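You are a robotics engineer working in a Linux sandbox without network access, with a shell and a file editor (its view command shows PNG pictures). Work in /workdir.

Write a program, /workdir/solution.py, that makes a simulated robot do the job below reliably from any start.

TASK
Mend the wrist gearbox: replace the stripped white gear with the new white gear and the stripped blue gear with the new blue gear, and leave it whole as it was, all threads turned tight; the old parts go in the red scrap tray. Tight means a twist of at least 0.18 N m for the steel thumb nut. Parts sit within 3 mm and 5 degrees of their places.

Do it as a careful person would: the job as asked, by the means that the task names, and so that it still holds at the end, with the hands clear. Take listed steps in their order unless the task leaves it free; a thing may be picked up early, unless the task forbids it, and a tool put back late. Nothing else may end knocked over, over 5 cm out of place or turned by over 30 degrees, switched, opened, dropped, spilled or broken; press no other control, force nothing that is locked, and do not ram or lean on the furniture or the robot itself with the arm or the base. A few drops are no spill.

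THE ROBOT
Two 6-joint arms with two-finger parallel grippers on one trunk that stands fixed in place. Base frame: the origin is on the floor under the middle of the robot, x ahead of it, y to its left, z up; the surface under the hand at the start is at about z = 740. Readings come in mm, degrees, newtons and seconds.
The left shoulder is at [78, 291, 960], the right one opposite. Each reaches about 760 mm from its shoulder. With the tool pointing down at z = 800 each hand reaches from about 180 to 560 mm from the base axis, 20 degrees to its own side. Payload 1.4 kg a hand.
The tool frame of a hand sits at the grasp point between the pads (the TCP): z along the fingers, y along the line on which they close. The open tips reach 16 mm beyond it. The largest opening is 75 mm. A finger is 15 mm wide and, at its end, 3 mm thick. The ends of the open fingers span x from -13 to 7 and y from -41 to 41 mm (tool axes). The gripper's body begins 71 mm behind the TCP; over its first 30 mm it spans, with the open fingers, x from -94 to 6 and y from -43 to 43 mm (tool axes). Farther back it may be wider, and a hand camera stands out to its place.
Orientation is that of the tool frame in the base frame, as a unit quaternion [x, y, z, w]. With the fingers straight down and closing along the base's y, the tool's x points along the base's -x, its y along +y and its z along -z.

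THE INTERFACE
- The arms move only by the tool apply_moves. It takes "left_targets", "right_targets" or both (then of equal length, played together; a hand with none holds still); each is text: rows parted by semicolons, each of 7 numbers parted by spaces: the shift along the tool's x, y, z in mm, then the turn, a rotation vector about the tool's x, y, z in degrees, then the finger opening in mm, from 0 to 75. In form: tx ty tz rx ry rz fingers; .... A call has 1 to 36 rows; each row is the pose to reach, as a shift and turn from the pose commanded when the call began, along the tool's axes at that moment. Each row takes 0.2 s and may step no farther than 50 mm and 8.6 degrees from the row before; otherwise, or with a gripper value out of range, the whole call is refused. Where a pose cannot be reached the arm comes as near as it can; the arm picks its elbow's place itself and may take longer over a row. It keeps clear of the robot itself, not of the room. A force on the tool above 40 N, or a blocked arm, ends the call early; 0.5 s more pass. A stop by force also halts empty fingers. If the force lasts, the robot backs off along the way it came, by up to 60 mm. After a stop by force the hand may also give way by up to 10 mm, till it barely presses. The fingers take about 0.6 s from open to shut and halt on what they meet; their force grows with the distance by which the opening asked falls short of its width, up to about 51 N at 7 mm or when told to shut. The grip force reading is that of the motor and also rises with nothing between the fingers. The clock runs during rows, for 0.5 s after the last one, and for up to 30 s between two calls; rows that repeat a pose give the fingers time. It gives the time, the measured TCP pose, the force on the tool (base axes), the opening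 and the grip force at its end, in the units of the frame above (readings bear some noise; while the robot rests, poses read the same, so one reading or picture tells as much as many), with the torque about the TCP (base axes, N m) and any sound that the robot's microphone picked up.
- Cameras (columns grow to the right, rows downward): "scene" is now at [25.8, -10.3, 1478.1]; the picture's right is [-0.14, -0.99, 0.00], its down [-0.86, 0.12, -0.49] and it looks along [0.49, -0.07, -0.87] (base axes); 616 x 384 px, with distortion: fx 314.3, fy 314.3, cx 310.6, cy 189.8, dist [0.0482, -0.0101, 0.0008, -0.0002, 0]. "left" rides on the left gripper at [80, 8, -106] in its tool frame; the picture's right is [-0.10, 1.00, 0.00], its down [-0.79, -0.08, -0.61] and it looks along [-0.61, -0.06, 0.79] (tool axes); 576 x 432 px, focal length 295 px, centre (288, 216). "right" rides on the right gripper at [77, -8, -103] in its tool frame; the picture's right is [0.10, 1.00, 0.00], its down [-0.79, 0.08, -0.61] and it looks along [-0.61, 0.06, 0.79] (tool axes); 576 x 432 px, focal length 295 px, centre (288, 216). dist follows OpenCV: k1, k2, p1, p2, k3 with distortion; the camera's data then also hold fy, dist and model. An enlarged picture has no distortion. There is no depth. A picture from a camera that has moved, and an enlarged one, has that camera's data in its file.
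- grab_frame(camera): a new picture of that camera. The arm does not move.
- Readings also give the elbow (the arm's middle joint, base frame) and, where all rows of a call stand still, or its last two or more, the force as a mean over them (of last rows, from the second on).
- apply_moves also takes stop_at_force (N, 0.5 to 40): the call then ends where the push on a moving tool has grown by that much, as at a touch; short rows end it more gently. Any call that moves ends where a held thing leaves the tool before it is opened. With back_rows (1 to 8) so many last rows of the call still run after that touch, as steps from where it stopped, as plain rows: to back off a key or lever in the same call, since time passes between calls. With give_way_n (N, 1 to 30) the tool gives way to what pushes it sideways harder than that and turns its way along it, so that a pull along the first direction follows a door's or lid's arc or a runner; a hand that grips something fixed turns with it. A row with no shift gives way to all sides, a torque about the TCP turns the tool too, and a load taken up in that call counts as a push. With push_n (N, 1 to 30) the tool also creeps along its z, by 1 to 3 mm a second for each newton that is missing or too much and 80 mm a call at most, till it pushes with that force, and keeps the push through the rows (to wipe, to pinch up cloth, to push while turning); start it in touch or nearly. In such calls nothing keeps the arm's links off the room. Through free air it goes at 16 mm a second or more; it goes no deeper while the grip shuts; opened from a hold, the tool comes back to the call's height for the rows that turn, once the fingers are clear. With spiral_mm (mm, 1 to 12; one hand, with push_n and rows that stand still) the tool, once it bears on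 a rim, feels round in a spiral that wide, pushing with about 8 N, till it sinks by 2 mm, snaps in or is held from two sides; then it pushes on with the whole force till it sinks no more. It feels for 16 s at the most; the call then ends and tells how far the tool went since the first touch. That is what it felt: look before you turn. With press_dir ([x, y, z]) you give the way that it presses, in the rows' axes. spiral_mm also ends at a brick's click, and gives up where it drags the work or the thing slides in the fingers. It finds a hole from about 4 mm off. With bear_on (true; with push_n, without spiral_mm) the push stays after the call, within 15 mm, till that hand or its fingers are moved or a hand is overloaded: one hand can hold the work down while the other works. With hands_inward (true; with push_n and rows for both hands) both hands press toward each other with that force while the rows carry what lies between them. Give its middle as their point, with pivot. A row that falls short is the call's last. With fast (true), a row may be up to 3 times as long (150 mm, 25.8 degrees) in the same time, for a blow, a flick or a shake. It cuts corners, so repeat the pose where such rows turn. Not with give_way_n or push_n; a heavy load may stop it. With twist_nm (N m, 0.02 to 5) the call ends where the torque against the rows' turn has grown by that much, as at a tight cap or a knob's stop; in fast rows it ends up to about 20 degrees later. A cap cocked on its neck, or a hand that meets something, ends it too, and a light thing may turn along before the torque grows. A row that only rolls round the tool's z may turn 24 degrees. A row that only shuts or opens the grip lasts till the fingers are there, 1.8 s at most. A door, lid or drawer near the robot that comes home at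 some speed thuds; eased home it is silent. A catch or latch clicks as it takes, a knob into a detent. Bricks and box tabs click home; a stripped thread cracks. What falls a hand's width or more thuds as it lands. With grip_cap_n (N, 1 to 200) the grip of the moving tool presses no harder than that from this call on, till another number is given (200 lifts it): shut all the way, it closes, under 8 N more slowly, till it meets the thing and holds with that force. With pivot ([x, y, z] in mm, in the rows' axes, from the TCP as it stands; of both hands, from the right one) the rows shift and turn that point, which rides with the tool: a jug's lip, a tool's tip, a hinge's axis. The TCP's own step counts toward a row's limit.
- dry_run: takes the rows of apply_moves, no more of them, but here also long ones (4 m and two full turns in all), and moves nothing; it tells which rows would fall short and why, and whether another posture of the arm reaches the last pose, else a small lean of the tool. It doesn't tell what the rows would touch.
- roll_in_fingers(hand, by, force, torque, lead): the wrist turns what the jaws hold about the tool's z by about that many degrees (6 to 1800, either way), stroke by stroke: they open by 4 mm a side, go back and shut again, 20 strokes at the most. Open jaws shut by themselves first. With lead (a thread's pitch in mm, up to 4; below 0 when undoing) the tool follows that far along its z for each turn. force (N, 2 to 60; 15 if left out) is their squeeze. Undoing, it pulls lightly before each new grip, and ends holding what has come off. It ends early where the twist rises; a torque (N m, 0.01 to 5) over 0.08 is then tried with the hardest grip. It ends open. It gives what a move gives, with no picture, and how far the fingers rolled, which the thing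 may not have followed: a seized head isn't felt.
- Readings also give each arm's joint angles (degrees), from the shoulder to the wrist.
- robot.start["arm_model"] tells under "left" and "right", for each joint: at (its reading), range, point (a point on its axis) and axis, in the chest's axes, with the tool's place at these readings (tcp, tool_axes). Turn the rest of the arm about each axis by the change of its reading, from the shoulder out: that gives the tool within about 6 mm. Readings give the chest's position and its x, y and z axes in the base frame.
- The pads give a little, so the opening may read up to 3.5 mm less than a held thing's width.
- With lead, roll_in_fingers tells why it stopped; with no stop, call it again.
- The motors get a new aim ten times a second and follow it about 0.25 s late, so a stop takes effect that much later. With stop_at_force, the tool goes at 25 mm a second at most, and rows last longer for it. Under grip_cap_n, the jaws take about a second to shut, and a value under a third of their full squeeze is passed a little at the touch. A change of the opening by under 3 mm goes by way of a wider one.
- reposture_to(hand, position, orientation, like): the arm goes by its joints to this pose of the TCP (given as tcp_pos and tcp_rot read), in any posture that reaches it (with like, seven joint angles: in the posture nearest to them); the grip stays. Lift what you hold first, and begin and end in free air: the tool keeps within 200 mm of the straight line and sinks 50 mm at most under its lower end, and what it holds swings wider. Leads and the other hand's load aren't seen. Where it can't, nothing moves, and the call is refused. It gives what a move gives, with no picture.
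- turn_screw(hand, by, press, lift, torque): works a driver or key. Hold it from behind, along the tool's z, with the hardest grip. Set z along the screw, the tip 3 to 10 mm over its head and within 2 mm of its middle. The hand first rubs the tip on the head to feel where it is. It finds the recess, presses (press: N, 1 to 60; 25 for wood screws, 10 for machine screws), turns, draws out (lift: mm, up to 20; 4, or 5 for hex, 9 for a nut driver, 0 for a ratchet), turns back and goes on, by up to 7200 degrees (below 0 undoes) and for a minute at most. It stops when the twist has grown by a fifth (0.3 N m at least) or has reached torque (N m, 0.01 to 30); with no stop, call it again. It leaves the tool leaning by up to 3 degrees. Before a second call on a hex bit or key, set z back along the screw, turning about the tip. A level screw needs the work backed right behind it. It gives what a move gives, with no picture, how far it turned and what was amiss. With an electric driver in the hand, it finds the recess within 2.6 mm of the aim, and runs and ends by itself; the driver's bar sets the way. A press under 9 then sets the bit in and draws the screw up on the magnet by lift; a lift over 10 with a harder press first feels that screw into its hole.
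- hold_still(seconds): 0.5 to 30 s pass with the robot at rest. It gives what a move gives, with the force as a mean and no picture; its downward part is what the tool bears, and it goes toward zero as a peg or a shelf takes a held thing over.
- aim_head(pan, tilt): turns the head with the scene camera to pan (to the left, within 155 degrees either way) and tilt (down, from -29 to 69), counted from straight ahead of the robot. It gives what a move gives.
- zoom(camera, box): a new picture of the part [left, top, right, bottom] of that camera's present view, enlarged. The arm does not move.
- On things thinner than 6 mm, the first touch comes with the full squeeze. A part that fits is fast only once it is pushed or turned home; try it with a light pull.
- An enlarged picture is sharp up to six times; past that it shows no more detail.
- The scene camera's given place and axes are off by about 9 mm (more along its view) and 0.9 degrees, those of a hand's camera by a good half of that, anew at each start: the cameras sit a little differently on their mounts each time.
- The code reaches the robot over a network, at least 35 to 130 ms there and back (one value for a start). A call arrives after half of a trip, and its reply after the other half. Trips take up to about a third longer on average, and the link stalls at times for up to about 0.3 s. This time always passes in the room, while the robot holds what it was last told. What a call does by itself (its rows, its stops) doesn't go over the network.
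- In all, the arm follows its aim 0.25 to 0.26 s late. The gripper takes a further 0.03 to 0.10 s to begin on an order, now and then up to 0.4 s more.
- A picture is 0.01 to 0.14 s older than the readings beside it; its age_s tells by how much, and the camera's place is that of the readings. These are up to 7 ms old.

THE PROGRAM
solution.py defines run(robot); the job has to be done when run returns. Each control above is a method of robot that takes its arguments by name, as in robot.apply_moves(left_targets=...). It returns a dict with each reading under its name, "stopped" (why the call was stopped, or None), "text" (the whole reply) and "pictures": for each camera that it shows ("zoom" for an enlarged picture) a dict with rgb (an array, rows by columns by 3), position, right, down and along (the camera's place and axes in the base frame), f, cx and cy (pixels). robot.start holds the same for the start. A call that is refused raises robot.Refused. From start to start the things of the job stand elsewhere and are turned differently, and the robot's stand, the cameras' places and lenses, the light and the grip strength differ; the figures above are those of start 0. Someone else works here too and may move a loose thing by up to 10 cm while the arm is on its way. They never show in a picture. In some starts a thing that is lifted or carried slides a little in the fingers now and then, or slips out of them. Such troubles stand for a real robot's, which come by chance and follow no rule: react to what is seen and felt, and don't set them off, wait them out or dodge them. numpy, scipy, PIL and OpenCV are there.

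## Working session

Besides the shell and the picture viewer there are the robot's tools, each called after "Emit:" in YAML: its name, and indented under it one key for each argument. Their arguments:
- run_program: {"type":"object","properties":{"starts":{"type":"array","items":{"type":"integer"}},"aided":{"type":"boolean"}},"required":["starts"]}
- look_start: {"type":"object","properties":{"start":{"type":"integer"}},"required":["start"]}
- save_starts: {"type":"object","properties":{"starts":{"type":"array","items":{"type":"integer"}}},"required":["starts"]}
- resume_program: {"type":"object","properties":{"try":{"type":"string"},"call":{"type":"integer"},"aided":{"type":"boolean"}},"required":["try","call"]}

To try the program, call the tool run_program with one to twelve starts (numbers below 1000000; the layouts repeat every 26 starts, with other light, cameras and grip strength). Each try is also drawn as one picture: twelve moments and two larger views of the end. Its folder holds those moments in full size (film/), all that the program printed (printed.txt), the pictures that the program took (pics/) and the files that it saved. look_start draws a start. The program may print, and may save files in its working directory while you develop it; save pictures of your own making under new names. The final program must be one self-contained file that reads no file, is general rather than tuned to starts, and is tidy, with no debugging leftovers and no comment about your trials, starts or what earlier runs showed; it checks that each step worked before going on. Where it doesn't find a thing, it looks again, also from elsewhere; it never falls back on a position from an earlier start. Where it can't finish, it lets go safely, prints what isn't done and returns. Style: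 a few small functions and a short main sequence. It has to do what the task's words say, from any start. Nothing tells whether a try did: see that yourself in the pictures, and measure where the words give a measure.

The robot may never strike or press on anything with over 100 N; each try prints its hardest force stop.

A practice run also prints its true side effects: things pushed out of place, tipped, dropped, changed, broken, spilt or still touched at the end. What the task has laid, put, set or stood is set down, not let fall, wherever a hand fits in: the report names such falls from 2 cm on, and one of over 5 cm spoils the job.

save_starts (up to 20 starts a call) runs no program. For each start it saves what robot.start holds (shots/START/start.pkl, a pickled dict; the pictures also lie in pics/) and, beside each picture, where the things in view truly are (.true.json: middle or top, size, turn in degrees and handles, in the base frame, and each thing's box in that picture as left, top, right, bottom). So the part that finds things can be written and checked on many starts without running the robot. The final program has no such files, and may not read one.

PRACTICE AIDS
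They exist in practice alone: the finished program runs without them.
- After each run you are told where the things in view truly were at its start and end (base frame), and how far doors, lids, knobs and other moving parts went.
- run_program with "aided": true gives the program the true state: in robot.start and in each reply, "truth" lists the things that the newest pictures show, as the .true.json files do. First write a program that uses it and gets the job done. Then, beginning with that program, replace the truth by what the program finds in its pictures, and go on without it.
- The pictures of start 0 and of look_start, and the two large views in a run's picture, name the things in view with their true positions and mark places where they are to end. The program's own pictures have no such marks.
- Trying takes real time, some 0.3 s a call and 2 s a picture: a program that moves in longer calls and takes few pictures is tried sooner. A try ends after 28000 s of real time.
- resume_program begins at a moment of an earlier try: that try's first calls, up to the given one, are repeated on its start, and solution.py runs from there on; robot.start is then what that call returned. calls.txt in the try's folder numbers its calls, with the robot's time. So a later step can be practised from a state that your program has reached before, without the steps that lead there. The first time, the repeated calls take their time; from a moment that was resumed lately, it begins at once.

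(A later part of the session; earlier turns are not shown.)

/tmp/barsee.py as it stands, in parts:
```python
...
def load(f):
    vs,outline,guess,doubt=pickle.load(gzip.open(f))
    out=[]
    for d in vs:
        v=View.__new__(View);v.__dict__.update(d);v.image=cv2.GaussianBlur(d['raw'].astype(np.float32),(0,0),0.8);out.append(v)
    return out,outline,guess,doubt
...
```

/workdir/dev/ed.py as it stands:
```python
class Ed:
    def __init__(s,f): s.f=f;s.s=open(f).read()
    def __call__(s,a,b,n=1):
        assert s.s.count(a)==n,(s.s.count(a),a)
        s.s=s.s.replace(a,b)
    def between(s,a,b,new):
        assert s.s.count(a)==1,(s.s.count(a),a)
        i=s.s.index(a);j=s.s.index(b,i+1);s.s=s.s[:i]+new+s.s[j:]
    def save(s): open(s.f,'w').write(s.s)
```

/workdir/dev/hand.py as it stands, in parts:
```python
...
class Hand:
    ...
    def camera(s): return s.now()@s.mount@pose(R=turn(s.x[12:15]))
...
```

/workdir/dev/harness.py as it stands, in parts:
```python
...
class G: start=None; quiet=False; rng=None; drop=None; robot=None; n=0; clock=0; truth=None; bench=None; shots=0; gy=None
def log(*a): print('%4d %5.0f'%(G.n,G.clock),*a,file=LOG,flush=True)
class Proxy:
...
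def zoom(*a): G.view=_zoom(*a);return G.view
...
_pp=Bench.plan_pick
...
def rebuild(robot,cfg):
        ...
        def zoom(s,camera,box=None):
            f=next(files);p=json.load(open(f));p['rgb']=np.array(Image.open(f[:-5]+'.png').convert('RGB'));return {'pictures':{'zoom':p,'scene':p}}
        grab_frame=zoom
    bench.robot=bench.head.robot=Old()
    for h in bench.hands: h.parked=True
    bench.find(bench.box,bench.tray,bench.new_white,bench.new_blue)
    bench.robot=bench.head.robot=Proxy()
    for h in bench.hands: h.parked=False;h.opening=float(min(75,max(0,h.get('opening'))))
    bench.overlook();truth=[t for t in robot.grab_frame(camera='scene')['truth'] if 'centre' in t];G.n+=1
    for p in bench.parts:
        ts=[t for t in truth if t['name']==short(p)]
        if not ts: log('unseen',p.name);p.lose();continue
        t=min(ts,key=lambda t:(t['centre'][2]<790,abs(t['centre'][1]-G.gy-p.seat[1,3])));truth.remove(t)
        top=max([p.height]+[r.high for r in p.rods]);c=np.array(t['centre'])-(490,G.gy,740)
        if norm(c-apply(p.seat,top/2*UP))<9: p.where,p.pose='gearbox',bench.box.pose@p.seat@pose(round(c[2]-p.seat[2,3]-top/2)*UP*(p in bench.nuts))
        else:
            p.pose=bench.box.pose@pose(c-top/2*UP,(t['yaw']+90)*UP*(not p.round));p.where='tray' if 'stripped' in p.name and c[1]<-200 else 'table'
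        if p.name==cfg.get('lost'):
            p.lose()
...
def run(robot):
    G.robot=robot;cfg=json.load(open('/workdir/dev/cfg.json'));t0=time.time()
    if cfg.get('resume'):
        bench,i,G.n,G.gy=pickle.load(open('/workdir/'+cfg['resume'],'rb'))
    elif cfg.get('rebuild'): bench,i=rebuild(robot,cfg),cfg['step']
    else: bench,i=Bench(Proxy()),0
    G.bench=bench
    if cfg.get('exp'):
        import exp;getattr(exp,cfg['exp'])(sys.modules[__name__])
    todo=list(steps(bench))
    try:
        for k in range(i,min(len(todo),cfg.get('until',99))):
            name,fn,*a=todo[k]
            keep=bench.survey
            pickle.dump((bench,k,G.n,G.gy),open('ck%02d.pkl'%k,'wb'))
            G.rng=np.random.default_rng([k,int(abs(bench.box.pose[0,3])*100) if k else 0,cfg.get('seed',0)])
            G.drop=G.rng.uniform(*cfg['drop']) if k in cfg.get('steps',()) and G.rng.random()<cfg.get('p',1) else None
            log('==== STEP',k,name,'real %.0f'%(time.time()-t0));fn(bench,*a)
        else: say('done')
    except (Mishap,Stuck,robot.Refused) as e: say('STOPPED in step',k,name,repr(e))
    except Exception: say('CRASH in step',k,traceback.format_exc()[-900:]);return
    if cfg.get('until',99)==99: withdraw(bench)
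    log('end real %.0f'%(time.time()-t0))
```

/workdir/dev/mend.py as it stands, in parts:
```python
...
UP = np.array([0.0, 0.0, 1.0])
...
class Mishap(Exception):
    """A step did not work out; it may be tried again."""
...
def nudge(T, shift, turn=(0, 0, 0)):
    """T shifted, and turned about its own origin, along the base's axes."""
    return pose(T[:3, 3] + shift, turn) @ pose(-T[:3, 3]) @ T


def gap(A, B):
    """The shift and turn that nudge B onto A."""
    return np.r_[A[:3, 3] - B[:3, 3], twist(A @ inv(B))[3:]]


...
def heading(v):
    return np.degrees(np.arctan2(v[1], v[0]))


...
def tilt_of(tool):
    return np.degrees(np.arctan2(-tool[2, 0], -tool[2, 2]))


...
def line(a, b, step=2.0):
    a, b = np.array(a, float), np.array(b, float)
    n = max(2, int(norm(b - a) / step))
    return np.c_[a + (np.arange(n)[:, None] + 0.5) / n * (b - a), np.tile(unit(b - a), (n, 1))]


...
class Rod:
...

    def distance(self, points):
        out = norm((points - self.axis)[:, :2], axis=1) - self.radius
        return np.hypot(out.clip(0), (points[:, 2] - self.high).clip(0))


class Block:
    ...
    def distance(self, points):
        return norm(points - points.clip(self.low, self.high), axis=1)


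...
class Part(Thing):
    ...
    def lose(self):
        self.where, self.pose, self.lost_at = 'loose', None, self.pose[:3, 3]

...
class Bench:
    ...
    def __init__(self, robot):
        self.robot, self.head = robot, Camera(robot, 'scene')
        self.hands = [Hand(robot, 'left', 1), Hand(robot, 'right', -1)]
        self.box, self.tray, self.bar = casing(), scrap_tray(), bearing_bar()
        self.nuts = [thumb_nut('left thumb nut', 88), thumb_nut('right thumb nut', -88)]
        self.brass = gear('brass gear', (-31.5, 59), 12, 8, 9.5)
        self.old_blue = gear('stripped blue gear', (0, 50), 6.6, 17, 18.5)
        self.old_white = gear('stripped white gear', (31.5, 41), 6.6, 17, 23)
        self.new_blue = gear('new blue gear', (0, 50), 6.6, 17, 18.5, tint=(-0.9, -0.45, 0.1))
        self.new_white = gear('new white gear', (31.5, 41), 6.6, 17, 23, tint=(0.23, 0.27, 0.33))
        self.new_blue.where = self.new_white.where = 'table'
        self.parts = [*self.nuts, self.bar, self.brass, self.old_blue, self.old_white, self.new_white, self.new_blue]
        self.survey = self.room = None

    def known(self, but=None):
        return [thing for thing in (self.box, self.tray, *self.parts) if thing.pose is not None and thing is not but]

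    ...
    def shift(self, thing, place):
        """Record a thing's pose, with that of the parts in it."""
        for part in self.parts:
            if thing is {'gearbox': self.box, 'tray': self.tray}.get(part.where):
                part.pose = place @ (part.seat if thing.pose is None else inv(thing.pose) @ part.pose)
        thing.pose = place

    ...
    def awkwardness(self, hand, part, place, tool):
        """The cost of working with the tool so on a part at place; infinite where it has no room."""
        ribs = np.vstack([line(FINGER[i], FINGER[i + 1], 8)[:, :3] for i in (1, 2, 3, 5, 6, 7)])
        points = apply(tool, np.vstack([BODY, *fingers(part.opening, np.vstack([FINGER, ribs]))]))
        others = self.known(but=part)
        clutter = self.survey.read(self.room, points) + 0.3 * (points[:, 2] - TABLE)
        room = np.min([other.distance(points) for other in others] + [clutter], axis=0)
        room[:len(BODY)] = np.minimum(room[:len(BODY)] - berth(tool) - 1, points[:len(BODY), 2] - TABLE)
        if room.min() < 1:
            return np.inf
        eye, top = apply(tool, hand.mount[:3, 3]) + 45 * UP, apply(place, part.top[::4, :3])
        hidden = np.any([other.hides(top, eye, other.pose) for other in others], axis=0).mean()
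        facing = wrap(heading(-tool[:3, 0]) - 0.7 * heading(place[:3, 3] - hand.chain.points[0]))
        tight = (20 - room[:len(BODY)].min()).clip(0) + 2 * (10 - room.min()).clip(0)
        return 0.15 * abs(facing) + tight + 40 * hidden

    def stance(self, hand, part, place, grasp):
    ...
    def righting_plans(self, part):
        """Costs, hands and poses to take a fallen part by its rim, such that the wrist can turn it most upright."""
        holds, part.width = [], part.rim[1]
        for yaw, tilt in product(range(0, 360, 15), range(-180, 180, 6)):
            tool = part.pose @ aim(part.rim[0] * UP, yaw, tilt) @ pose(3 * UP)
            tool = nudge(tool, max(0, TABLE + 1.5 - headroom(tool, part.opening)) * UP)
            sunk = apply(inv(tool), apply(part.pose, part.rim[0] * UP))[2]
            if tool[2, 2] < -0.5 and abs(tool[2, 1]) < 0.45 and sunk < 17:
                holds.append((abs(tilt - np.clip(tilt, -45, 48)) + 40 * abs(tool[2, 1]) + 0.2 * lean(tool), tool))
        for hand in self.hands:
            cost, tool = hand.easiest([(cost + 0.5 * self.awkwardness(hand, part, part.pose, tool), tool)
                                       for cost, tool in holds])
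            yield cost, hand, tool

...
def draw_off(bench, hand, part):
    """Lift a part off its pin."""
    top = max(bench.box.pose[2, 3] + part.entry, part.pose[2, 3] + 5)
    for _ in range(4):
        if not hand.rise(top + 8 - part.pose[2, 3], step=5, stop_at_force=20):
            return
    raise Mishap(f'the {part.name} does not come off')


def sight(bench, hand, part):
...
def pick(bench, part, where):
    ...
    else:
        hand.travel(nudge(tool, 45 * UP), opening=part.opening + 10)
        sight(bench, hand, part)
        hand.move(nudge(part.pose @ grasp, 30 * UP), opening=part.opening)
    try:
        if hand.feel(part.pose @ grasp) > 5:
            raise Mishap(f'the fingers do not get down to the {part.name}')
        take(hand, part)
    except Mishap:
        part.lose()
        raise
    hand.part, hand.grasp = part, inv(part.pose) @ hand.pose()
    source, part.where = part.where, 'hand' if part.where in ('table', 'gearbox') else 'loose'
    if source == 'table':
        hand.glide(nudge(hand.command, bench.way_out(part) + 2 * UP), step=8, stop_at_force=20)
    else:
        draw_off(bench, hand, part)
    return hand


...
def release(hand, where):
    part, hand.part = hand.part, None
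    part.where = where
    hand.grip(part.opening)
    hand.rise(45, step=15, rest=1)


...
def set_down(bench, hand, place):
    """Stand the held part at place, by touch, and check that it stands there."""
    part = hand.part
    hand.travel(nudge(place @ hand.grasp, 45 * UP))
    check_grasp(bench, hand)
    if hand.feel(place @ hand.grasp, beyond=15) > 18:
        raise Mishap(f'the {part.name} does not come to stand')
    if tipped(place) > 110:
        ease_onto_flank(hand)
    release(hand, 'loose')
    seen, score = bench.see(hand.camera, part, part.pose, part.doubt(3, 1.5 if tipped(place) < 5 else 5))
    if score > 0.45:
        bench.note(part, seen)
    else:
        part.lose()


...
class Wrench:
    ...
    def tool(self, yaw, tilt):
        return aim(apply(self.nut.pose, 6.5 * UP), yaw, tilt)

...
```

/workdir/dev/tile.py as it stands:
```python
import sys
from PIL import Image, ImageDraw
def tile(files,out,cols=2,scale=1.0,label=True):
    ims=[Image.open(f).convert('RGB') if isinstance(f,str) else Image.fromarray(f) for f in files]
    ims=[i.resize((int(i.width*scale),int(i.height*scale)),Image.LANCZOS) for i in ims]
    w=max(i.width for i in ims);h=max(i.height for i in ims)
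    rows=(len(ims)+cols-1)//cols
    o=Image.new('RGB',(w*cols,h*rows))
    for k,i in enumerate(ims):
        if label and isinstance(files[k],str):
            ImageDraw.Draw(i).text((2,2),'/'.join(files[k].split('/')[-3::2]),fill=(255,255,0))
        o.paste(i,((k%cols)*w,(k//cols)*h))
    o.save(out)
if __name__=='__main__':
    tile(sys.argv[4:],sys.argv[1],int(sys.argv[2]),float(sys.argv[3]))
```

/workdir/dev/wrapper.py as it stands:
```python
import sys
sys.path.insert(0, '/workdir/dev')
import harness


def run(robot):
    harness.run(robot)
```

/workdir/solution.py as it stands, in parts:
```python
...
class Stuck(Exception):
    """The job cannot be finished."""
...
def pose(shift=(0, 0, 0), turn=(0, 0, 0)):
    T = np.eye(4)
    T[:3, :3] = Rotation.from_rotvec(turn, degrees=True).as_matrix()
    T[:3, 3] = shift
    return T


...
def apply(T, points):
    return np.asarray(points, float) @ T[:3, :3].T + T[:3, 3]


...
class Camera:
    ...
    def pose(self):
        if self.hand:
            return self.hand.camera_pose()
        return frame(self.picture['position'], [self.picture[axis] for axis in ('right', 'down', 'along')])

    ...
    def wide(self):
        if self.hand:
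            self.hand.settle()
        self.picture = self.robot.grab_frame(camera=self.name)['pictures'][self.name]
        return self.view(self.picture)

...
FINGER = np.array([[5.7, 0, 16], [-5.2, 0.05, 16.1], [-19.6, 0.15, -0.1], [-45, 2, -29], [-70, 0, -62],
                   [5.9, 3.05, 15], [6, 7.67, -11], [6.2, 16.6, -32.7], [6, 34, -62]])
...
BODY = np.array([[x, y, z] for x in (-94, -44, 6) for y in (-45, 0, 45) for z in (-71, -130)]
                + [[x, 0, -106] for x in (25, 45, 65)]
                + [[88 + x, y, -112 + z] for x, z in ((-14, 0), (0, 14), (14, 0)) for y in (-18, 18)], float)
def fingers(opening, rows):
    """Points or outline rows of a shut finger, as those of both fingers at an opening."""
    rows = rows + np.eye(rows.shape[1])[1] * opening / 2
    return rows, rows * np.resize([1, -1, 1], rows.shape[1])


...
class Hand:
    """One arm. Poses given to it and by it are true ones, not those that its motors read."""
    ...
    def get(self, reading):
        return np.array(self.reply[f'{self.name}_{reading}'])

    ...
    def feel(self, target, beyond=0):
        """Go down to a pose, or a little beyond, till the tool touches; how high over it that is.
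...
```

```bash
cd /workdir; for s in 1516 1683; do echo $s; ls runs/049_start$s/pics/*.png | xargs -n1 basename | tail -42 | tr '\n' ' '; echo; tail -48 runs/049_start$s/calls.txt | tr '\n' ';'; echo; done; cat runs/049_start1683/pics/$(ls runs/049_start1683/pics | grep json | tail -1)
```

```text
1516
659_zoom.png 660_zoom.png 661_zoom.png 662_zoom.png 663_zoom.png 667_zoom.png 676_scene.png 677_zoom.png 678_zoom.png 679_zoom.png 680_zoom.png 681_zoom.png 682_zoom.png 683_zoom.png 687_zoom.png 696_scene.png 697_zoom.png 698_zoom.png 699_zoom.png 700_zoom.png 701_zoom.png 702_zoom.png 703_zoom.png 707_zoom.png 716_scene.png 717_zoom.png 718_zoom.png 719_zoom.png 720_zoom.png 721_zoom.png 722_zoom.png 723_zoom.png 727_zoom.png 736_scene.png 737_zoom.png 738_zoom.png 739_zoom.png 740_zoom.png 741_zoom.png 742_zoom.png 743_zoom.png 747_zoom.png 
655 1396.1 s zoom;656 1397.3 s apply_moves;657 1398.6 s apply_moves;658 1399.8 s apply_moves;659 1401.1 s apply_moves;660 1402.5 s apply_moves;661 1403.3 s reposture_to;662 1407.5 s apply_moves;663 1408.5 s aim_head;664 1408.6 s grab_frame;665 1408.7 s zoom;666 1408.8 s zoom;667 1408.9 s zoom;668 1409.6 s zoom;669 1409.9 s zoom;670 1411.3 s zoom;671 1427.2 s zoom;672 1447.9 s apply_moves;673 1449.5 s apply_moves;674 1450.5 s hold_still;675 1450.7 s zoom;676 1452.3 s apply_moves;677 1453.5 s apply_moves;678 1454.8 s apply_moves;679 1456.3 s apply_moves;680 1457.7 s apply_moves;681 1458.4 s reposture_to;682 1462.6 s apply_moves;683 1463.7 s aim_head;684 1463.8 s grab_frame;685 1463.8 s zoom;686 1463.9 s zoom;687 1464.0 s zoom;688 1464.3 s zoom;689 1464.6 s zoom;690 1465.8 s zoom;691 1481.0 s zoom;692 1503.5 s apply_moves;693 1505.0 s apply_moves;694 1506.1 s hold_still;695 1506.2 s zoom;696 1507.8 s apply_moves;697 1509.0 s apply_moves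;698 1510.3 s apply_moves;699 1511.7 s apply_moves;700 1513.1 s apply_moves;701 1513.9 s reposture_to;702 1518.1 s apply_moves;
1683
373_zoom.png 374_zoom.png 375_zoom.png 376_zoom.png 377_zoom.png 379_zoom.png 383_zoom.png 392_scene.png 393_zoom.png 394_zoom.png 395_zoom.png 396_zoom.png 397_zoom.png 398_zoom.png 399_zoom.png 400_zoom.png 401_zoom.png 405_zoom.png 415_scene.png 416_zoom.png 417_zoom.png 418_zoom.png 419_zoom.png 420_zoom.png 421_zoom.png 422_zoom.png 423_zoom.png 424_zoom.png 425_zoom.png 426_zoom.png 427_zoom.png 429_zoom.png 433_zoom.png 442_scene.png 443_zoom.png 444_zoom.png 445_zoom.png 446_zoom.png 447_zoom.png 448_zoom.png 449_zoom.png 453_zoom.png 
361 1626.1 s reposture_to;362 1630.7 s apply_moves;363 1631.7 s aim_head;364 1631.8 s grab_frame;365 1631.9 s zoom;366 1632.0 s zoom;367 1632.1 s zoom;368 1632.4 s zoom;369 1632.7 s zoom;370 1634.2 s zoom;371 1651.2 s zoom;372 1667.8 s zoom;373 1683.6 s zoom;374 1699.6 s zoom;375 1717.1 s zoom;376 1732.2 s zoom;377 1748.1 s zoom;378 1768.0 s apply_moves;379 1769.6 s apply_moves;380 1770.7 s hold_still;381 1770.7 s zoom;382 1771.9 s apply_moves;383 1773.4 s apply_moves;384 1774.8 s apply_moves;385 1776.4 s apply_moves;386 1777.8 s apply_moves;387 1778.5 s reposture_to;388 1783.2 s apply_moves;389 1784.2 s aim_head;390 1784.3 s grab_frame;391 1784.4 s zoom;392 1784.5 s zoom;393 1784.6 s zoom;394 1784.9 s zoom;395 1785.2 s zoom;396 1786.5 s zoom;397 1802.9 s zoom;398 1822.2 s apply_moves;399 1823.8 s apply_moves;400 1824.8 s hold_still;401 1824.9 s zoom;402 1826.6 s apply_moves;403 1828.1 s apply_moves;404 1829.3 s apply_moves;405 1830.9 s apply_moves;406 1832.3 s apply_moves;407 1833.0 s reposture_to;408 1837.6 s apply_moves;
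{"position": [352.0, -51.9, 871.9], "right": [-0.7981, 0.5348, -0.2777], "down": [0.0505, 0.5186, 0.8535], "along": [0.6004, 0.6672, -0.4409], "f": 924.0, "cx": 209.7, "cy": 480.5, "age_s": 0.091}
```

View /workdir/runs/049_start1683/film.png

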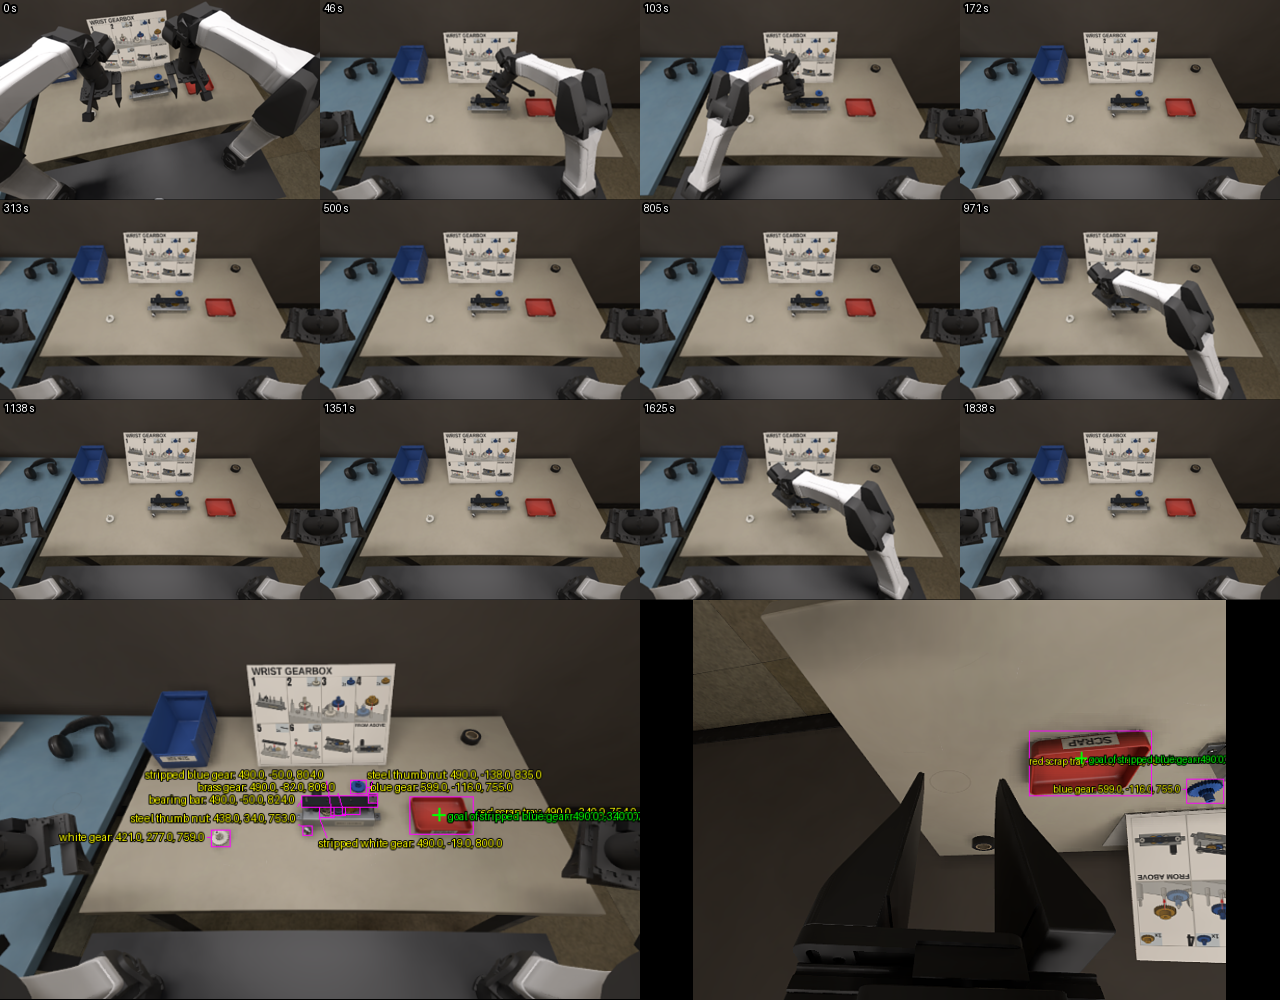

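Emit:
save_starts:
  starts: [1516,1683]

```text
shots/1516: start.pkl, pics/000_scene.true.json, pics/000_right.true.json, pics/000_left.true.json
shots/1683: start.pkl, pics/000_scene.true.json, pics/000_right.true.json, pics/000_left.true.json
```

```bash
cd /workdir; P=runs/049_start1683/pics; Q=runs/049_start1516/pics; python3 dev/tile.py /tmp/a.png 3 0.75 $P/449_zoom.png $P/453_zoom.png $P/433_zoom.png $Q/743_zoom.png $Q/747_zoom.png $Q/727_zoom.png; grep -n aim_head runs/049_start1683/calls.txt | head -4 | tr '\n' ';'; grep -n aim_head runs/049_start1516/calls.txt | head -5 | tr '\n' ';'; head -3 runs/049_start1683/calls.txt
```

```text
5:5 9.1 s aim_head;75:75 171.8 s aim_head;100:100 314.7 s aim_head;125:125 464.5 s aim_head;5:5 9.1 s aim_head;422:422 755.3 s aim_head;463:463 845.2 s aim_head;483:483 900.1 s aim_head;503:503 956.7 s aim_head;1 0.8 s reposture_to
2 4.0 s apply_moves
3 4.8 s reposture_to
```

View /tmp/a.png

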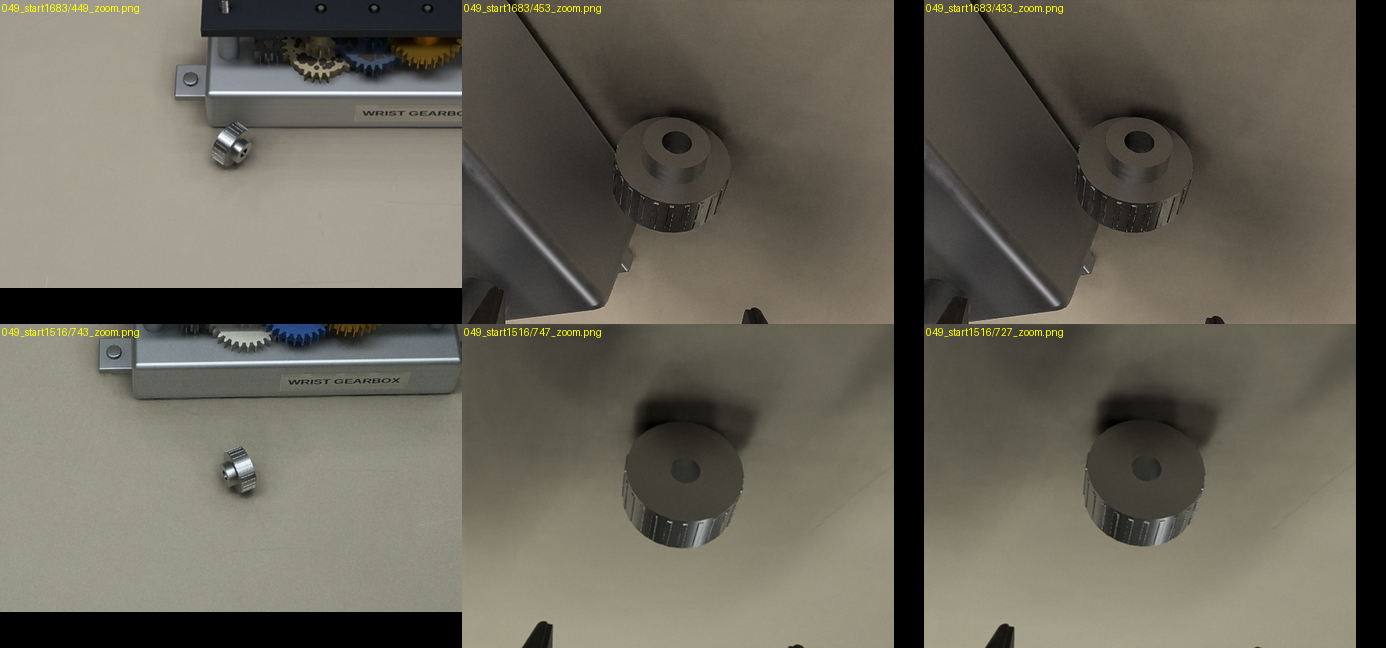

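```bash
cd /workdir; cat >> dev/exp.py <<'E'


def once(H):
    """Stop after the first few picks, with pictures at each touch."""
    f=mend.pick;n=[0];feel=Hand.feel
    def g(*a):
        n[0]+=1
        if n[0]>H.G.cfg.get('picks',1): raise Stuck('enough')
        return f(*a)
    def fe(h,target,beyond=0):
        r=feel(h,target,beyond)
        ends=apply(h.pose(),np.vstack(fingers(h.get('opening'),FINGER[:1])))
        H.log('FEEL height %.1f'%r,'ends',ends.ravel(),'body low %.0f'%apply(h.pose(),BODY)[:,2].min())
        if r>4:
            H.G.bench.head.zoom(h.pose()[:3,3],130);h.camera.wide()
        return r
    mend.pick=g;Hand.feel=fe
E
sed -i "s#G.robot=robot;cfg=json#G.robot=robot;cfg=G.cfg=json#" dev/harness.py
cp dev/wrapper.py solution.py; echo '{"rebuild":"049_start1683","call":74,"gy":-50,"step":2,"until":3,"lost":"left thumb nut","lost_at":[440,30,820],"exp":"once"}' > dev/cfg.json
```

```text
(no output)
```

Emit:
resume_program:
  try: "049_start1683"
  call: 74
  aided: true

```text
start 1683: the program ran to its end; ended at 1022 s after 120 calls; force stops 3, the hardest at 54 N; side effects: none; picture: runs/051_start1683/film.png
truly, at the start (base frame, mm): white gear middle [421.0, 277.0, 759.0], turned 98.0 degrees; blue gear middle [599.0, -116.0, 755.0], turned -165.0 degrees; brass gear middle [490.0, -82.0, 809.0], turned -90.0 degrees; bearing bar middle [490.0, -50.0, 824.0], turned -90.0 degrees; steel thumb nut middle [490.0, 38.0, 835.0], turned -90.0 degrees; steel thumb nut middle [490.0, -138.0, 835.0], turned -90.0 degrees; stripped white gear middle [490.0, -19.0, 800.0], turned -90.0 degrees; stripped blue gear middle [490.0, -50.0, 804.0], turned -90.0 degrees; red scrap tray top [490.0, -340.0, 744.0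], turned -90.0 degrees; red scrap tray middle [490.0, -340.0, 754.0], turned -90.0 degrees
truly, at the end (base frame, mm): white gear middle [421.0, 277.0, 759.0], turned 98.0 degrees; blue gear middle [599.0, -116.0, 755.0], turned -165.0 degrees; brass gear middle [490.0, -82.0, 809.0], turned -90.0 degrees; bearing bar middle [490.0, -50.0, 824.0], turned -90.0 degrees; steel thumb nut middle [438.0, 34.0, 753.0], turned -38.0 degrees; steel thumb nut middle [490.0, -138.0, 835.0], turned -84.0 degrees; stripped white gear middle [490.0, -19.0, 800.0], turned -90.0 degrees; stripped blue gear middle [490.0, -50.0, 804.0], turned -90.0 degrees; red scrap tray top [490.0, -340.0, 744.0], turned -90.0 degrees; red scrap tray middle [490.0, -340.0, 754.0], turned -90.0 degrees
168 the left thumb nut does not come off
169 the right arm was stopped: stopped in row 2 (right hand): the force on the tool passed its limit at 44 N (the readings are from after the stop); the commanded pose is now the measured one
170 the right arm was stopped: stopped in row 2 (right hand): the force on the tool passed its limit at 51 N (the readings are from after the stop); the commanded pose is now the measured one
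171 the left thumb nut slipped out of the fingers
194 STOPPED in step 2 lay the left thumb nut aside Stuck('enough')
```

```bash
cd /workdir; grep -v "START" runs/050_start1683/log.txt | sed -n '/STEP 2/,$p' | cut -c1-200; grep " state " runs/050_start1683/log.txt | head -2; ls runs/050_start1683/pics/*.png | tail -5
```

```text
grep: runs/050_start1683/log.txt: No such file or directory
grep: runs/050_start1683/log.txt: No such file or directory
ls: cannot access 'runs/050_start1683/pics/*.png': No such file or directory
```

```bash
cd /workdir; grep -v "START" runs/051_start1683/log.txt | grep -v "  \. " | sed -n '7,$p' | cut -c1-150 | head -90
```

```text
  83   183 state right thumb nut table [438.0, 34.0, 753.0] 90
  83   183 state bearing bar gearbox [490.0, -50.0, 824.0] 0
  83   183 state brass gear gearbox [490.0, -82.0, 809.0] 0
  83   183 state stripped blue gear gearbox [490.0, -50.0, 804.0] 0
  83   183 state stripped white gear gearbox [490.0, -19.0, 800.0] 0
  83   183 state new white gear table [421.0, 277.0, 759.0] 0
  83   183 state new blue gear table [599.0, -116.0, 755.0] 0
  86   189 mount left 0.69 [  75.2    5.1 -103.6]
  88   189 orient left 0.65 d [-7.5  2.4  2.8  1.5 -1.6 -2.4] off [-7.5  2.4  2.8  1.5 -1.6 -2.4]
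  92   194 orient left 0.64 d [-0.6 -0.2 -1.7 -0.2 -0.2 -0.3] off [-8.9  2.1  1.3  1.3 -1.7 -2.7]
  96   198 orient left 0.59 d [ 0.5 -0.8  0.3 -0.1  0.4 -0.4] off [-5.8  0.6  0.8  0.8 -2.  -3.1]
 100   208 mount right 0.77 [  80.7   -8.9 -100.4]
 102   208 orient right 0.67 d [-5.3  5.8 -0.  -1.4  1.2  0.1] off [-5.3  5.8 -0.  -1.4  1.2  0.1]
 106   213 orient right 0.66 d [ 0.6 -0.7 -0.4  0.2 -0.6  0.1] off [-5.4  6.3 -0.7 -0.9  0.9  0.2]
 110   217 orient right 0.66 d [-0.2 -0.   0.1  0.1 -0.1  0. ] off [-5.2  5.6 -0.4 -1.2  0.8  0.2]
 110   217 ==== STEP 2 lay the left thumb nut aside real 78
 110   217 > hunt left thumb nut
 116   223 see scene left thumb nut 0.21 [477.   45.5 829.5] lean [ 0.3 -0.8] d [-6.8  0.6 -4.5  0.3 -0.8 -0. ] est-true [45.1  4.6 84. ]
 117   223 see scene left thumb nut 0.22 [478.2  45.6 827.1] lean [ 0.4 -0.8] d [-5.5  0.8 -3.9  0.4 -0.8 -0. ] est-true [46.4  4.7 81.6]
 118   223 see scene left thumb nut 0.22 [478.7  45.9 824.6] lean [ 0.2 -0.5] d [-5.1  1.  -3.4  0.2 -0.5 -0. ] est-true [46.9  5.  79.1]
 119   223 look_round scene left thumb nut [412.8  48.8] 27s 0.41 [416.7  39.2 775.5] tip 146 est-true [-11.   -1.   16.2]
 120   223 look_round scene left thumb nut [420.7  39.7] 45s 0.41 [424.9  37.1 764.6] tip 43 est-true [-10.7  -0.2  17.1]
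 121   223 look_round scene left thumb nut [422.6  23.4] 42s 0.41 [422.   43.5 776.5] tip 168 est-true [-8.3  2.7 16.2]
 122   223 look_round scene left thumb nut [423.4  43.4] 39s 0.42 [417.2  39.1 775.1] tip 151 est-true [-11.1  -0.8  15.5]
 123   223 look_round scene left thumb nut [452.1  54.7] 39s 0.41 [475.1  68.7 741.2] tip 9 est-true [44.5 28.5 -4.4]
 124   223 look_round scene left thumb nut [476.1  69.3] 39s 0.37 [476.5  68.9 740.8] tip 6 est-true [45.5 27.6 -4.8]
 125   223 look_round scene left thumb nut [430.5  68.4] 40s 0.43 [423.7  41.4 762.9] tip 30 est-true [-11.7  -0.3  16.4]
 126   223 look_round scene left thumb nut [420.1  40.4] 42s 0.42 [424.9  42.8 762.8] tip 28 est-true [-10.2   3.3  16.3]
 127   223 look_round scene left thumb nut [448.1  29.3] 39s 0.38 [431.6  41.9 771.1] tip 80 est-true [-7.5  0.7 19.4]
 128   223 look_round scene left thumb nut [397.1  27.3] 32s 0.38 [420.3  42.8 760.4] tip 8 est-true [-10.4   2.4  14.9]
 129   223 look_round scene left thumb nut [440.  30.] 38s 0.40 [475.   68.8 741.2] tip 9 est-true [44.4 28.5 -4.4]
 130   223 look_round scene left thumb nut [476.1  69.4] 39s 0.38 [477.4  69.  740.7] tip 5 est-true [46.1 27.6 -4.9]
 133   512 look_round left left thumb nut [412.8  48.8] 16s 0.42 [429.   46.3 759.2] tip 153 est-true [ 0.6  5.7 -0.5]
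 134   512 look_round left left thumb nut [432.2  46.4] 28s 0.41 [427.   47.9 762.6] tip 26 est-true [-7.1  9.7 16.3]
 137   543 look_round left left thumb nut [422.6  23.4] 9s 0.36 [426.1  45.8 761.7] tip 13 est-true [-7.3  5.6 16. ]
 140   551 look_round left left thumb nut [452.1  54.7] 26s 0.37 [491.   66.1 751.5] tip 76 est-true [52.9 28.6  0.2]
 143   577 look_round left left thumb nut [430.5  68.4] 30s 0.50 [429.3  58.4 772.3] tip 89 est-true [-7.2 11.9 19.4]
 144   577 look_round left left thumb nut [424.6  52.7] 49s 0.50 [421.6  38.7 753. ] tip 90 est-true [-5.2  3.7 -0. ]
 147   631 look_round left left thumb nut [448.1  29.3] 12s 0.29 [465.1  45.8 783.4] tip 28 est-true [30.3  3.2 37. ]
 150   642 look_round left left thumb nut [397.1  27.3] 4s 0.00
 153   646 look_round left left thumb nut [440.  30.] 14s 0.32 [446.4  45.1 786.6] tip 63 est-true [21.4  4.3 36.9]
 157   667 look_round right left thumb nut [ 544.1 -113. ] 14s 0.76 [ 476.9 -135.1  838.3] tip 1 est-true [-7.1 -3.8 10.8]
 158   667 look_round right left thumb nut [ 477.1 -135. ] 25s 0.83 [ 476.6 -135.2  838.4] tip 1 est-true [-7.4 -3.9 10.9]
 158   667 note left thumb nut loose tip 1 [([438.0, 34.0, 753.0], 90), ([490.0, -138.0, 835.0], 0)]
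 158   667 plan right 2s tilt 20 head 21 slope -0.01 needed 22 width 25
 158   667 > pick left thumb nut table
 158   667 plan right 2s tilt 20 head 21 slope -0.01 needed 22 width 25
 161   699 see right left thumb nut 0.74 [ 482.4 -130.7  828.7] lean [-0.8  0.8] d [ 5.8  4.5 -9.7  0.2 -0.6  0. ] est-true [-1.7  0.6  1.2]
 163   703 FEEL height 0.2 ends [ 469.9 -114.4  832.8  483.9 -149.7  833. ] body low 910
 164   704 > draw_off right left thumb nut
 168   709 PRINT the left thumb nut does not come off
 168   709 > put right table
 168   709 > lay_aside right
 168   709 > set_down right
 169   710 PRINT the right arm was stopped: stopped in row 2 (right hand): the force on the tool passed its limit at 44 N (the readings are from after
 169   710 > put right table
 169   710 > lay_aside right
 169   710 > set_down right
 170   711 PRINT the right arm was stopped: stopped in row 2 (right hand): the force on the tool passed its limit at 51 N (the readings are from after
 170   711 > put right table
 170   711 > lay_aside right
 170   711 > set_down right
 171   712 PRINT the left thumb nut slipped out of the fingers
 171   712 > hunt left thumb nut
 179   719 see scene left thumb nut 0.21 [476.9  45.5 829.5] lean [ 0.4 -0.8] d [-6.8  0.6 -4.5  0.4 -0.8 -0. ] est-true [45.1  4.6 84. ]
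 180   719 see scene left thumb nut 0.22 [478.1  45.7 827.2] lean [ 0.3 -0.9] d [-5.6  0.8 -3.8  0.3 -0.9 -0. ] est-true [46.3  4.8 81.7]
 181   719 see scene left thumb nut 0.21 [478.8  45.9 824.6] lean [ 0.3 -0.6] d [-4.9  1.  -3.4  0.3 -0.6 -0. ] est-true [47.   5.  79.1]
 182   719 look_round scene left thumb nut [412.8  48.8] 30s 0.44 [425.   37.9 765.3] tip 46 est-true [-10.3   1.3  17.4]
 183   719 look_round scene left thumb nut [421.5  42. ] 58s 0.42 [425.   37.5 765.7] tip 48 est-true [-10.3   1.2  17.7]
 184   719 look_round scene left thumb nut [422.6  23.4] 52s 0.42 [424.1  39.8 765.5] tip 47 est-true [-11.2   3.3  17.6]
 185   719 look_round scene left thumb nut [420.6  43.9] 51s 0.40 [419.7  43.5 755.5] tip 101 est-true [-4.9  1.   1. ]
 186   719 look_round scene left thumb nut [452.1  54.7] 49s 0.41 [475.1  68.7 741.2] tip 9 est-true [44.5 28.5 -4.4]
 187   719 look_round scene left thumb nut [476.2  69.3] 41s 0.39 [475.3  68.9 741.1] tip 8 est-true [44.7 28.5 -4.5]
 188   719 look_round scene left thumb nut [430.5  68.4] 42s 0.43 [425.9  48.9 766. ] tip 50 est-true [-10.2   4.6  17.8]
 189   719 look_round scene left thumb nut [421.6  45.3] 47s 0.46 [424.9  37.5 765.6] tip 47 est-true [-10.3   1.1  17.6]
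 190   719 look_round scene left thumb nut [448.1  29.3] 49s 0.38 [431.2  41.3 770.8] tip 77 est-true [-7.9  0.4 19.4]
 191   719 look_round scene left thumb nut [397.1  27.3] 45s 0.43 [422.9  43.1 760.2] tip 6 est-true [-9.7  2.4 14.7]
 192   719 look_round scene left thumb nut [422.   43.1] 54s 0.43 [425.8  37.7 766.1] tip 50 est-true [-9.8  1.2 17.9]
 193   719 look_round scene left thumb nut [ 481.5 -130.8] 47s 0.80 [ 477.9 -130.8  836.3] tip 2 est-true [-6.1  0.6  8.8]
 194   719 look_round scene left thumb nut [ 478.1 -130.5] 34s 0.78 [ 477.9 -130.8  836.2] tip 1 est-true [-6.1  0.5  8.7]
 194   719 note left thumb nut loose tip 1 [([438.0, 34.0, 753.0], 90), ([490.0, -138.0, 835.0], 0)]
 194   719 plan right 2s tilt 20 head 21 slope -0.01 needed 22 width 25
 194   719 PRINT STOPPED in step 2 lay the left thumb nut aside Stuck('enough')
 194   719 end real 1569
```

```bash
cd /workdir; for f in 747 727 707; do cat runs/049_start1516/pics/${f}_zoom.json; echo; done; for f in 453 433 405; do cat runs/049_start1683/pics/${f}_zoom.json; echo; done; sed -n 415,484p runs/049_start1516/calls.txt | tr '\n' ';'; ls runs/049_start1516/film
```

```text
{"position": [451.6, -179.3, 852.1], "right": [-0.9, -0.4188, -0.1209], "down": [-0.217, 0.1896, 0.9575], "along": [-0.378, 0.8881, -0.2616], "f": 871.8, "cx": 227.4, "cy": 552.7, "age_s": 0.07}
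{"position": [451.3, -179.3, 852.0], "right": [-0.9012, -0.4169, -0.1189], "down": [-0.2137, 0.1887, 0.9585], "along": [-0.3771, 0.8892, -0.2592], "f": 867.4, "cx": 226.3, "cy": 555.4, "age_s": 0.088}
{"position": [452.0, -180.6, 850.5], "right": [-0.9012, -0.4159, -0.1222], "down": [-0.2161, 0.1867, 0.9583], "along": [-0.3757, 0.8901, -0.2581], "f": 871.8, "cx": 224.5, "cy": 546.8, "age_s": 0.078}
{"position": [352.0, -51.9, 871.9], "right": [-0.7981, 0.5348, -0.2777], "down": [0.0505, 0.5186, 0.8535], "along": [0.6004, 0.6672, -0.4409], "f": 924.0, "cx": 209.7, "cy": 480.5, "age_s": 0.091}
{"position": [353.2, -49.9, 873.2], "right": [-0.7997, 0.5332, -0.276], "down": [0.0522, 0.5197, 0.8528], "along": [0.5981, 0.6676, -0.4434], "f": 917.3, "cx": 210.3, "cy": 491.1, "age_s": 0.087}
{"position": [352.5, -51.1, 872.3], "right": [-0.7959, 0.5368, -0.2799], "down": [0.0495, 0.5184, 0.8537], "along": [0.6035, 0.6656, -0.4391], "f": 924.0, "cx": 206.6, "cy": 485.2, "age_s": 0.099}
415 745.5 s apply_moves;416 746.4 s apply_moves;417 747.3 s apply_moves;418 748.9 s apply_moves;419 749.7 s apply_moves;420 750.5 s reposture_to;421 754.3 s apply_moves;422 755.3 s aim_head;423 755.4 s grab_frame;424 755.5 s zoom;425 755.6 s zoom;426 755.7 s zoom;427 756.4 s zoom;428 756.7 s zoom;429 758.0 s zoom;430 773.5 s zoom;431 794.0 s apply_moves;432 795.6 s apply_moves;433 796.6 s hold_still;434 796.7 s zoom;435 798.8 s apply_moves;436 801.0 s apply_moves;437 802.0 s apply_moves;438 806.3 s apply_moves;439 807.4 s apply_moves;440 811.4 s apply_moves;441 813.0 s apply_moves;442 814.1 s hold_still;443 814.1 s zoom;444 818.0 s apply_moves;445 819.6 s apply_moves;446 820.6 s apply_moves;447 822.0 s apply_moves;448 823.0 s hold_still;449 823.1 s zoom;450 826.3 s apply_moves;451 827.1 s reposture_to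;452 829.5 s apply_moves;453 831.0 s apply_moves;454 832.1 s hold_still;455 832.2 s zoom;456 833.8 s apply_moves;457 835.1 s apply_moves;458 836.4 s apply_moves;459 837.8 s apply_moves;460 839.1 s apply_moves;461 839.9 s reposture_to;462 844.1 s apply_moves;463 845.2 s aim_head;464 845.3 s grab_frame;465 845.4 s zoom;466 845.5 s zoom;467 845.5 s zoom;468 846.2 s zoom;469 846.5 s zoom;470 847.8 s zoom;471 861.8 s zoom;472 884.3 s apply_moves;473 885.9 s apply_moves;474 886.9 s hold_still;475 887.0 s zoom;476 888.7 s apply_moves;477 889.9 s apply_moves;478 891.1 s apply_moves;479 892.6 s apply_moves;480 894.0 s apply_moves;481 894.8 s reposture_to;482 899.0 s apply_moves;483 900.1 s aim_head;484 900.1 s grab_frame;00_0s.png
01_48s.png
02_118s.png
03_197s.png
04_318s.png
05_498s.png
06_686s.png
07_845s.png
08_957s.png
09_1069s.png
10_1296s.png
11_1518s.png
```

```bash
cd /workdir; cat > /tmp/e.py <<'E'
from ed import Ed
rep=Ed('/workdir/dev/mend.py')
rep('''        return norm(points - points.clip(self.low, self.high), axis=1)
''','''        return norm(points - points.clip([*self.low[:2], -np.inf], self.high), axis=1)
''')
rep('''    def distance(self, points):
        points = apply(inv(self.pose), points)
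''','''    def distance(self, points):
        """How far points are from it, or from the space under it, which cannot be reached from above."""
        points = apply(inv(self.pose), points)
''')
rep('''        self.survey = self.room = None
''','''        self.survey = self.room = None
        self.failed = []        # poses of the tool at which a part could not be taken
''')
rep('''        return 0.15 * abs(facing) + tight + 40 * hidden
''','''        tried = sum(max(0, 1 - norm(gap(tool, failed)) / 40) for failed in self.failed)
        return 0.15 * abs(facing) + tight + 40 * hidden + 150 * tried
''')
rep('''(cost + 0.5 * self.awkwardness(hand, part, part.pose, tool), tool)''','''(cost + self.awkwardness(hand, part, part.pose, tool), tool)''')
rep('''    except Mishap:
        part.lose()
        raise
    hand.part, hand.grasp''','''    except Mishap:
        bench.failed.append(tool)
        part.lose()
        raise
    hand.part, hand.grasp''')
rep('''            return
    raise Mishap(f'the {part.name} does not come off')
''','''            return
    release(hand, 'loose')
    part.lose()
    raise Mishap(f'the {part.name} does not come off')
''')
rep.save()
rep=Ed('/workdir/dev/harness.py')
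rep('''    for p in bench.parts:
        ts=''','''    for p in sorted(bench.parts,key=lambda p:p.name==cfg.get('lost')):
        ts=''')
rep.save()
E
PYTHONPATH=dev python3 /tmp/e.py
cat > /tmp/plan.py <<'E'
import sys,pickle,os,time
sys.path.insert(0,'/workdir/dev');os.chdir('/tmp')
import harness as H
from mend import *
np.set_printoptions(precision=1,suppress=True,linewidth=200)
def scenario(name):
    b=pickle.load(open('/workdir/runs/051_start1683/ck02.pkl','rb'))[0];H.G.bench=b;b.failed=[]
    for h in b.hands: h.parked=True
    l,r=b.nuts;B=b.box.pose
    if name=='1683':
        r.where,r.pose='gearbox',B@r.seat;part=l;c=(438-490,34+50,13);axis=48
    else:
        B=nudge(B,(0,-50,0));b.shift(b.box,B);b.new_blue.pose=b.new_white.pose=None
        l.where,l.pose='gearbox',B@l.seat;part=r;c=(401-490,40,13);axis=-67
    part.pose=B@pose(c,axis*UP)@pose(turn=(0,90,0))@pose(-7.5*UP);part.where='loose'
    return b,part
for name in ('1683','1516'):
    b,part=scenario(name)
    for k in range(5):
        t0=time.time();h,tool=H._pp(b,part,None)
        if tool is None: print('none');break
        ribs=np.vstack([line(FINGER[i], FINGER[i + 1], 8)[:, :3] for i in (1, 2, 3, 5, 6, 7)])
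        F=apply(tool,np.vstack(fingers(part.opening,np.vstack([FINGER,ribs]))));Bd=apply(tool,BODY)
        d=lambda P:min(o.distance(P).min() for o in b.known(but=part))
        print(name,h.name,'tilt %d head %d slope %.2f needed %d'%(tilt_of(tool),heading(-tool[:3,0]),tool[2,1],tilt_of(inv(part.pose)@tool)),'room fingers %.0f body %.0f cam %.0f'%(d(F),d(Bd[:18]),d(Bd[18:])),'%.0fs'%(time.time()-t0))
        b.failed.append(tool)
E
python3 /tmp/plan.py; sed -i 's/cost + self.awkwardness(hand, part, part.pose, tool), tool)/cost + self.awkwardness(hand, part, part.pose, tool), tool)/' dev/mend.py
```

```text
0 1683 right tilt 24 head 54 slope -0.26 needed 114 room fingers 2 body 33 cam 104 1s
0 1683 right tilt 54 head 28 slope 0.26 needed 144 room fingers 1 body 15 cam 89 1s
0 1683 right tilt 54 head 67 slope -0.26 needed 144 room fingers 3 body 54 cam 101 1s
0 1683 right tilt 24 head 54 slope -0.26 needed 114 room fingers 2 body 33 cam 104 1s
0 1683 right tilt 54 head 28 slope 0.26 needed 144 room fingers 1 body 15 cam 89 1s
0 1516 right tilt 12 head 113 slope 0.00 needed -77 room fingers 16 body 23 cam 21 1s
0 1516 left tilt 12 head -66 slope 0.00 needed 102 room fingers 30 body 27 cam 97 1s
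0 1516 right tilt -30 head 113 slope 0.00 needed -120 room fingers 35 body 46 cam 81 1s
0 1516 left tilt 48 head -66 slope 0.00 needed 138 room fingers 37 body 47 cam 110 1s
0 1516 right tilt 36 head 123 slope -0.26 needed -53 room fingers 20 body 27 cam 6 1s
```

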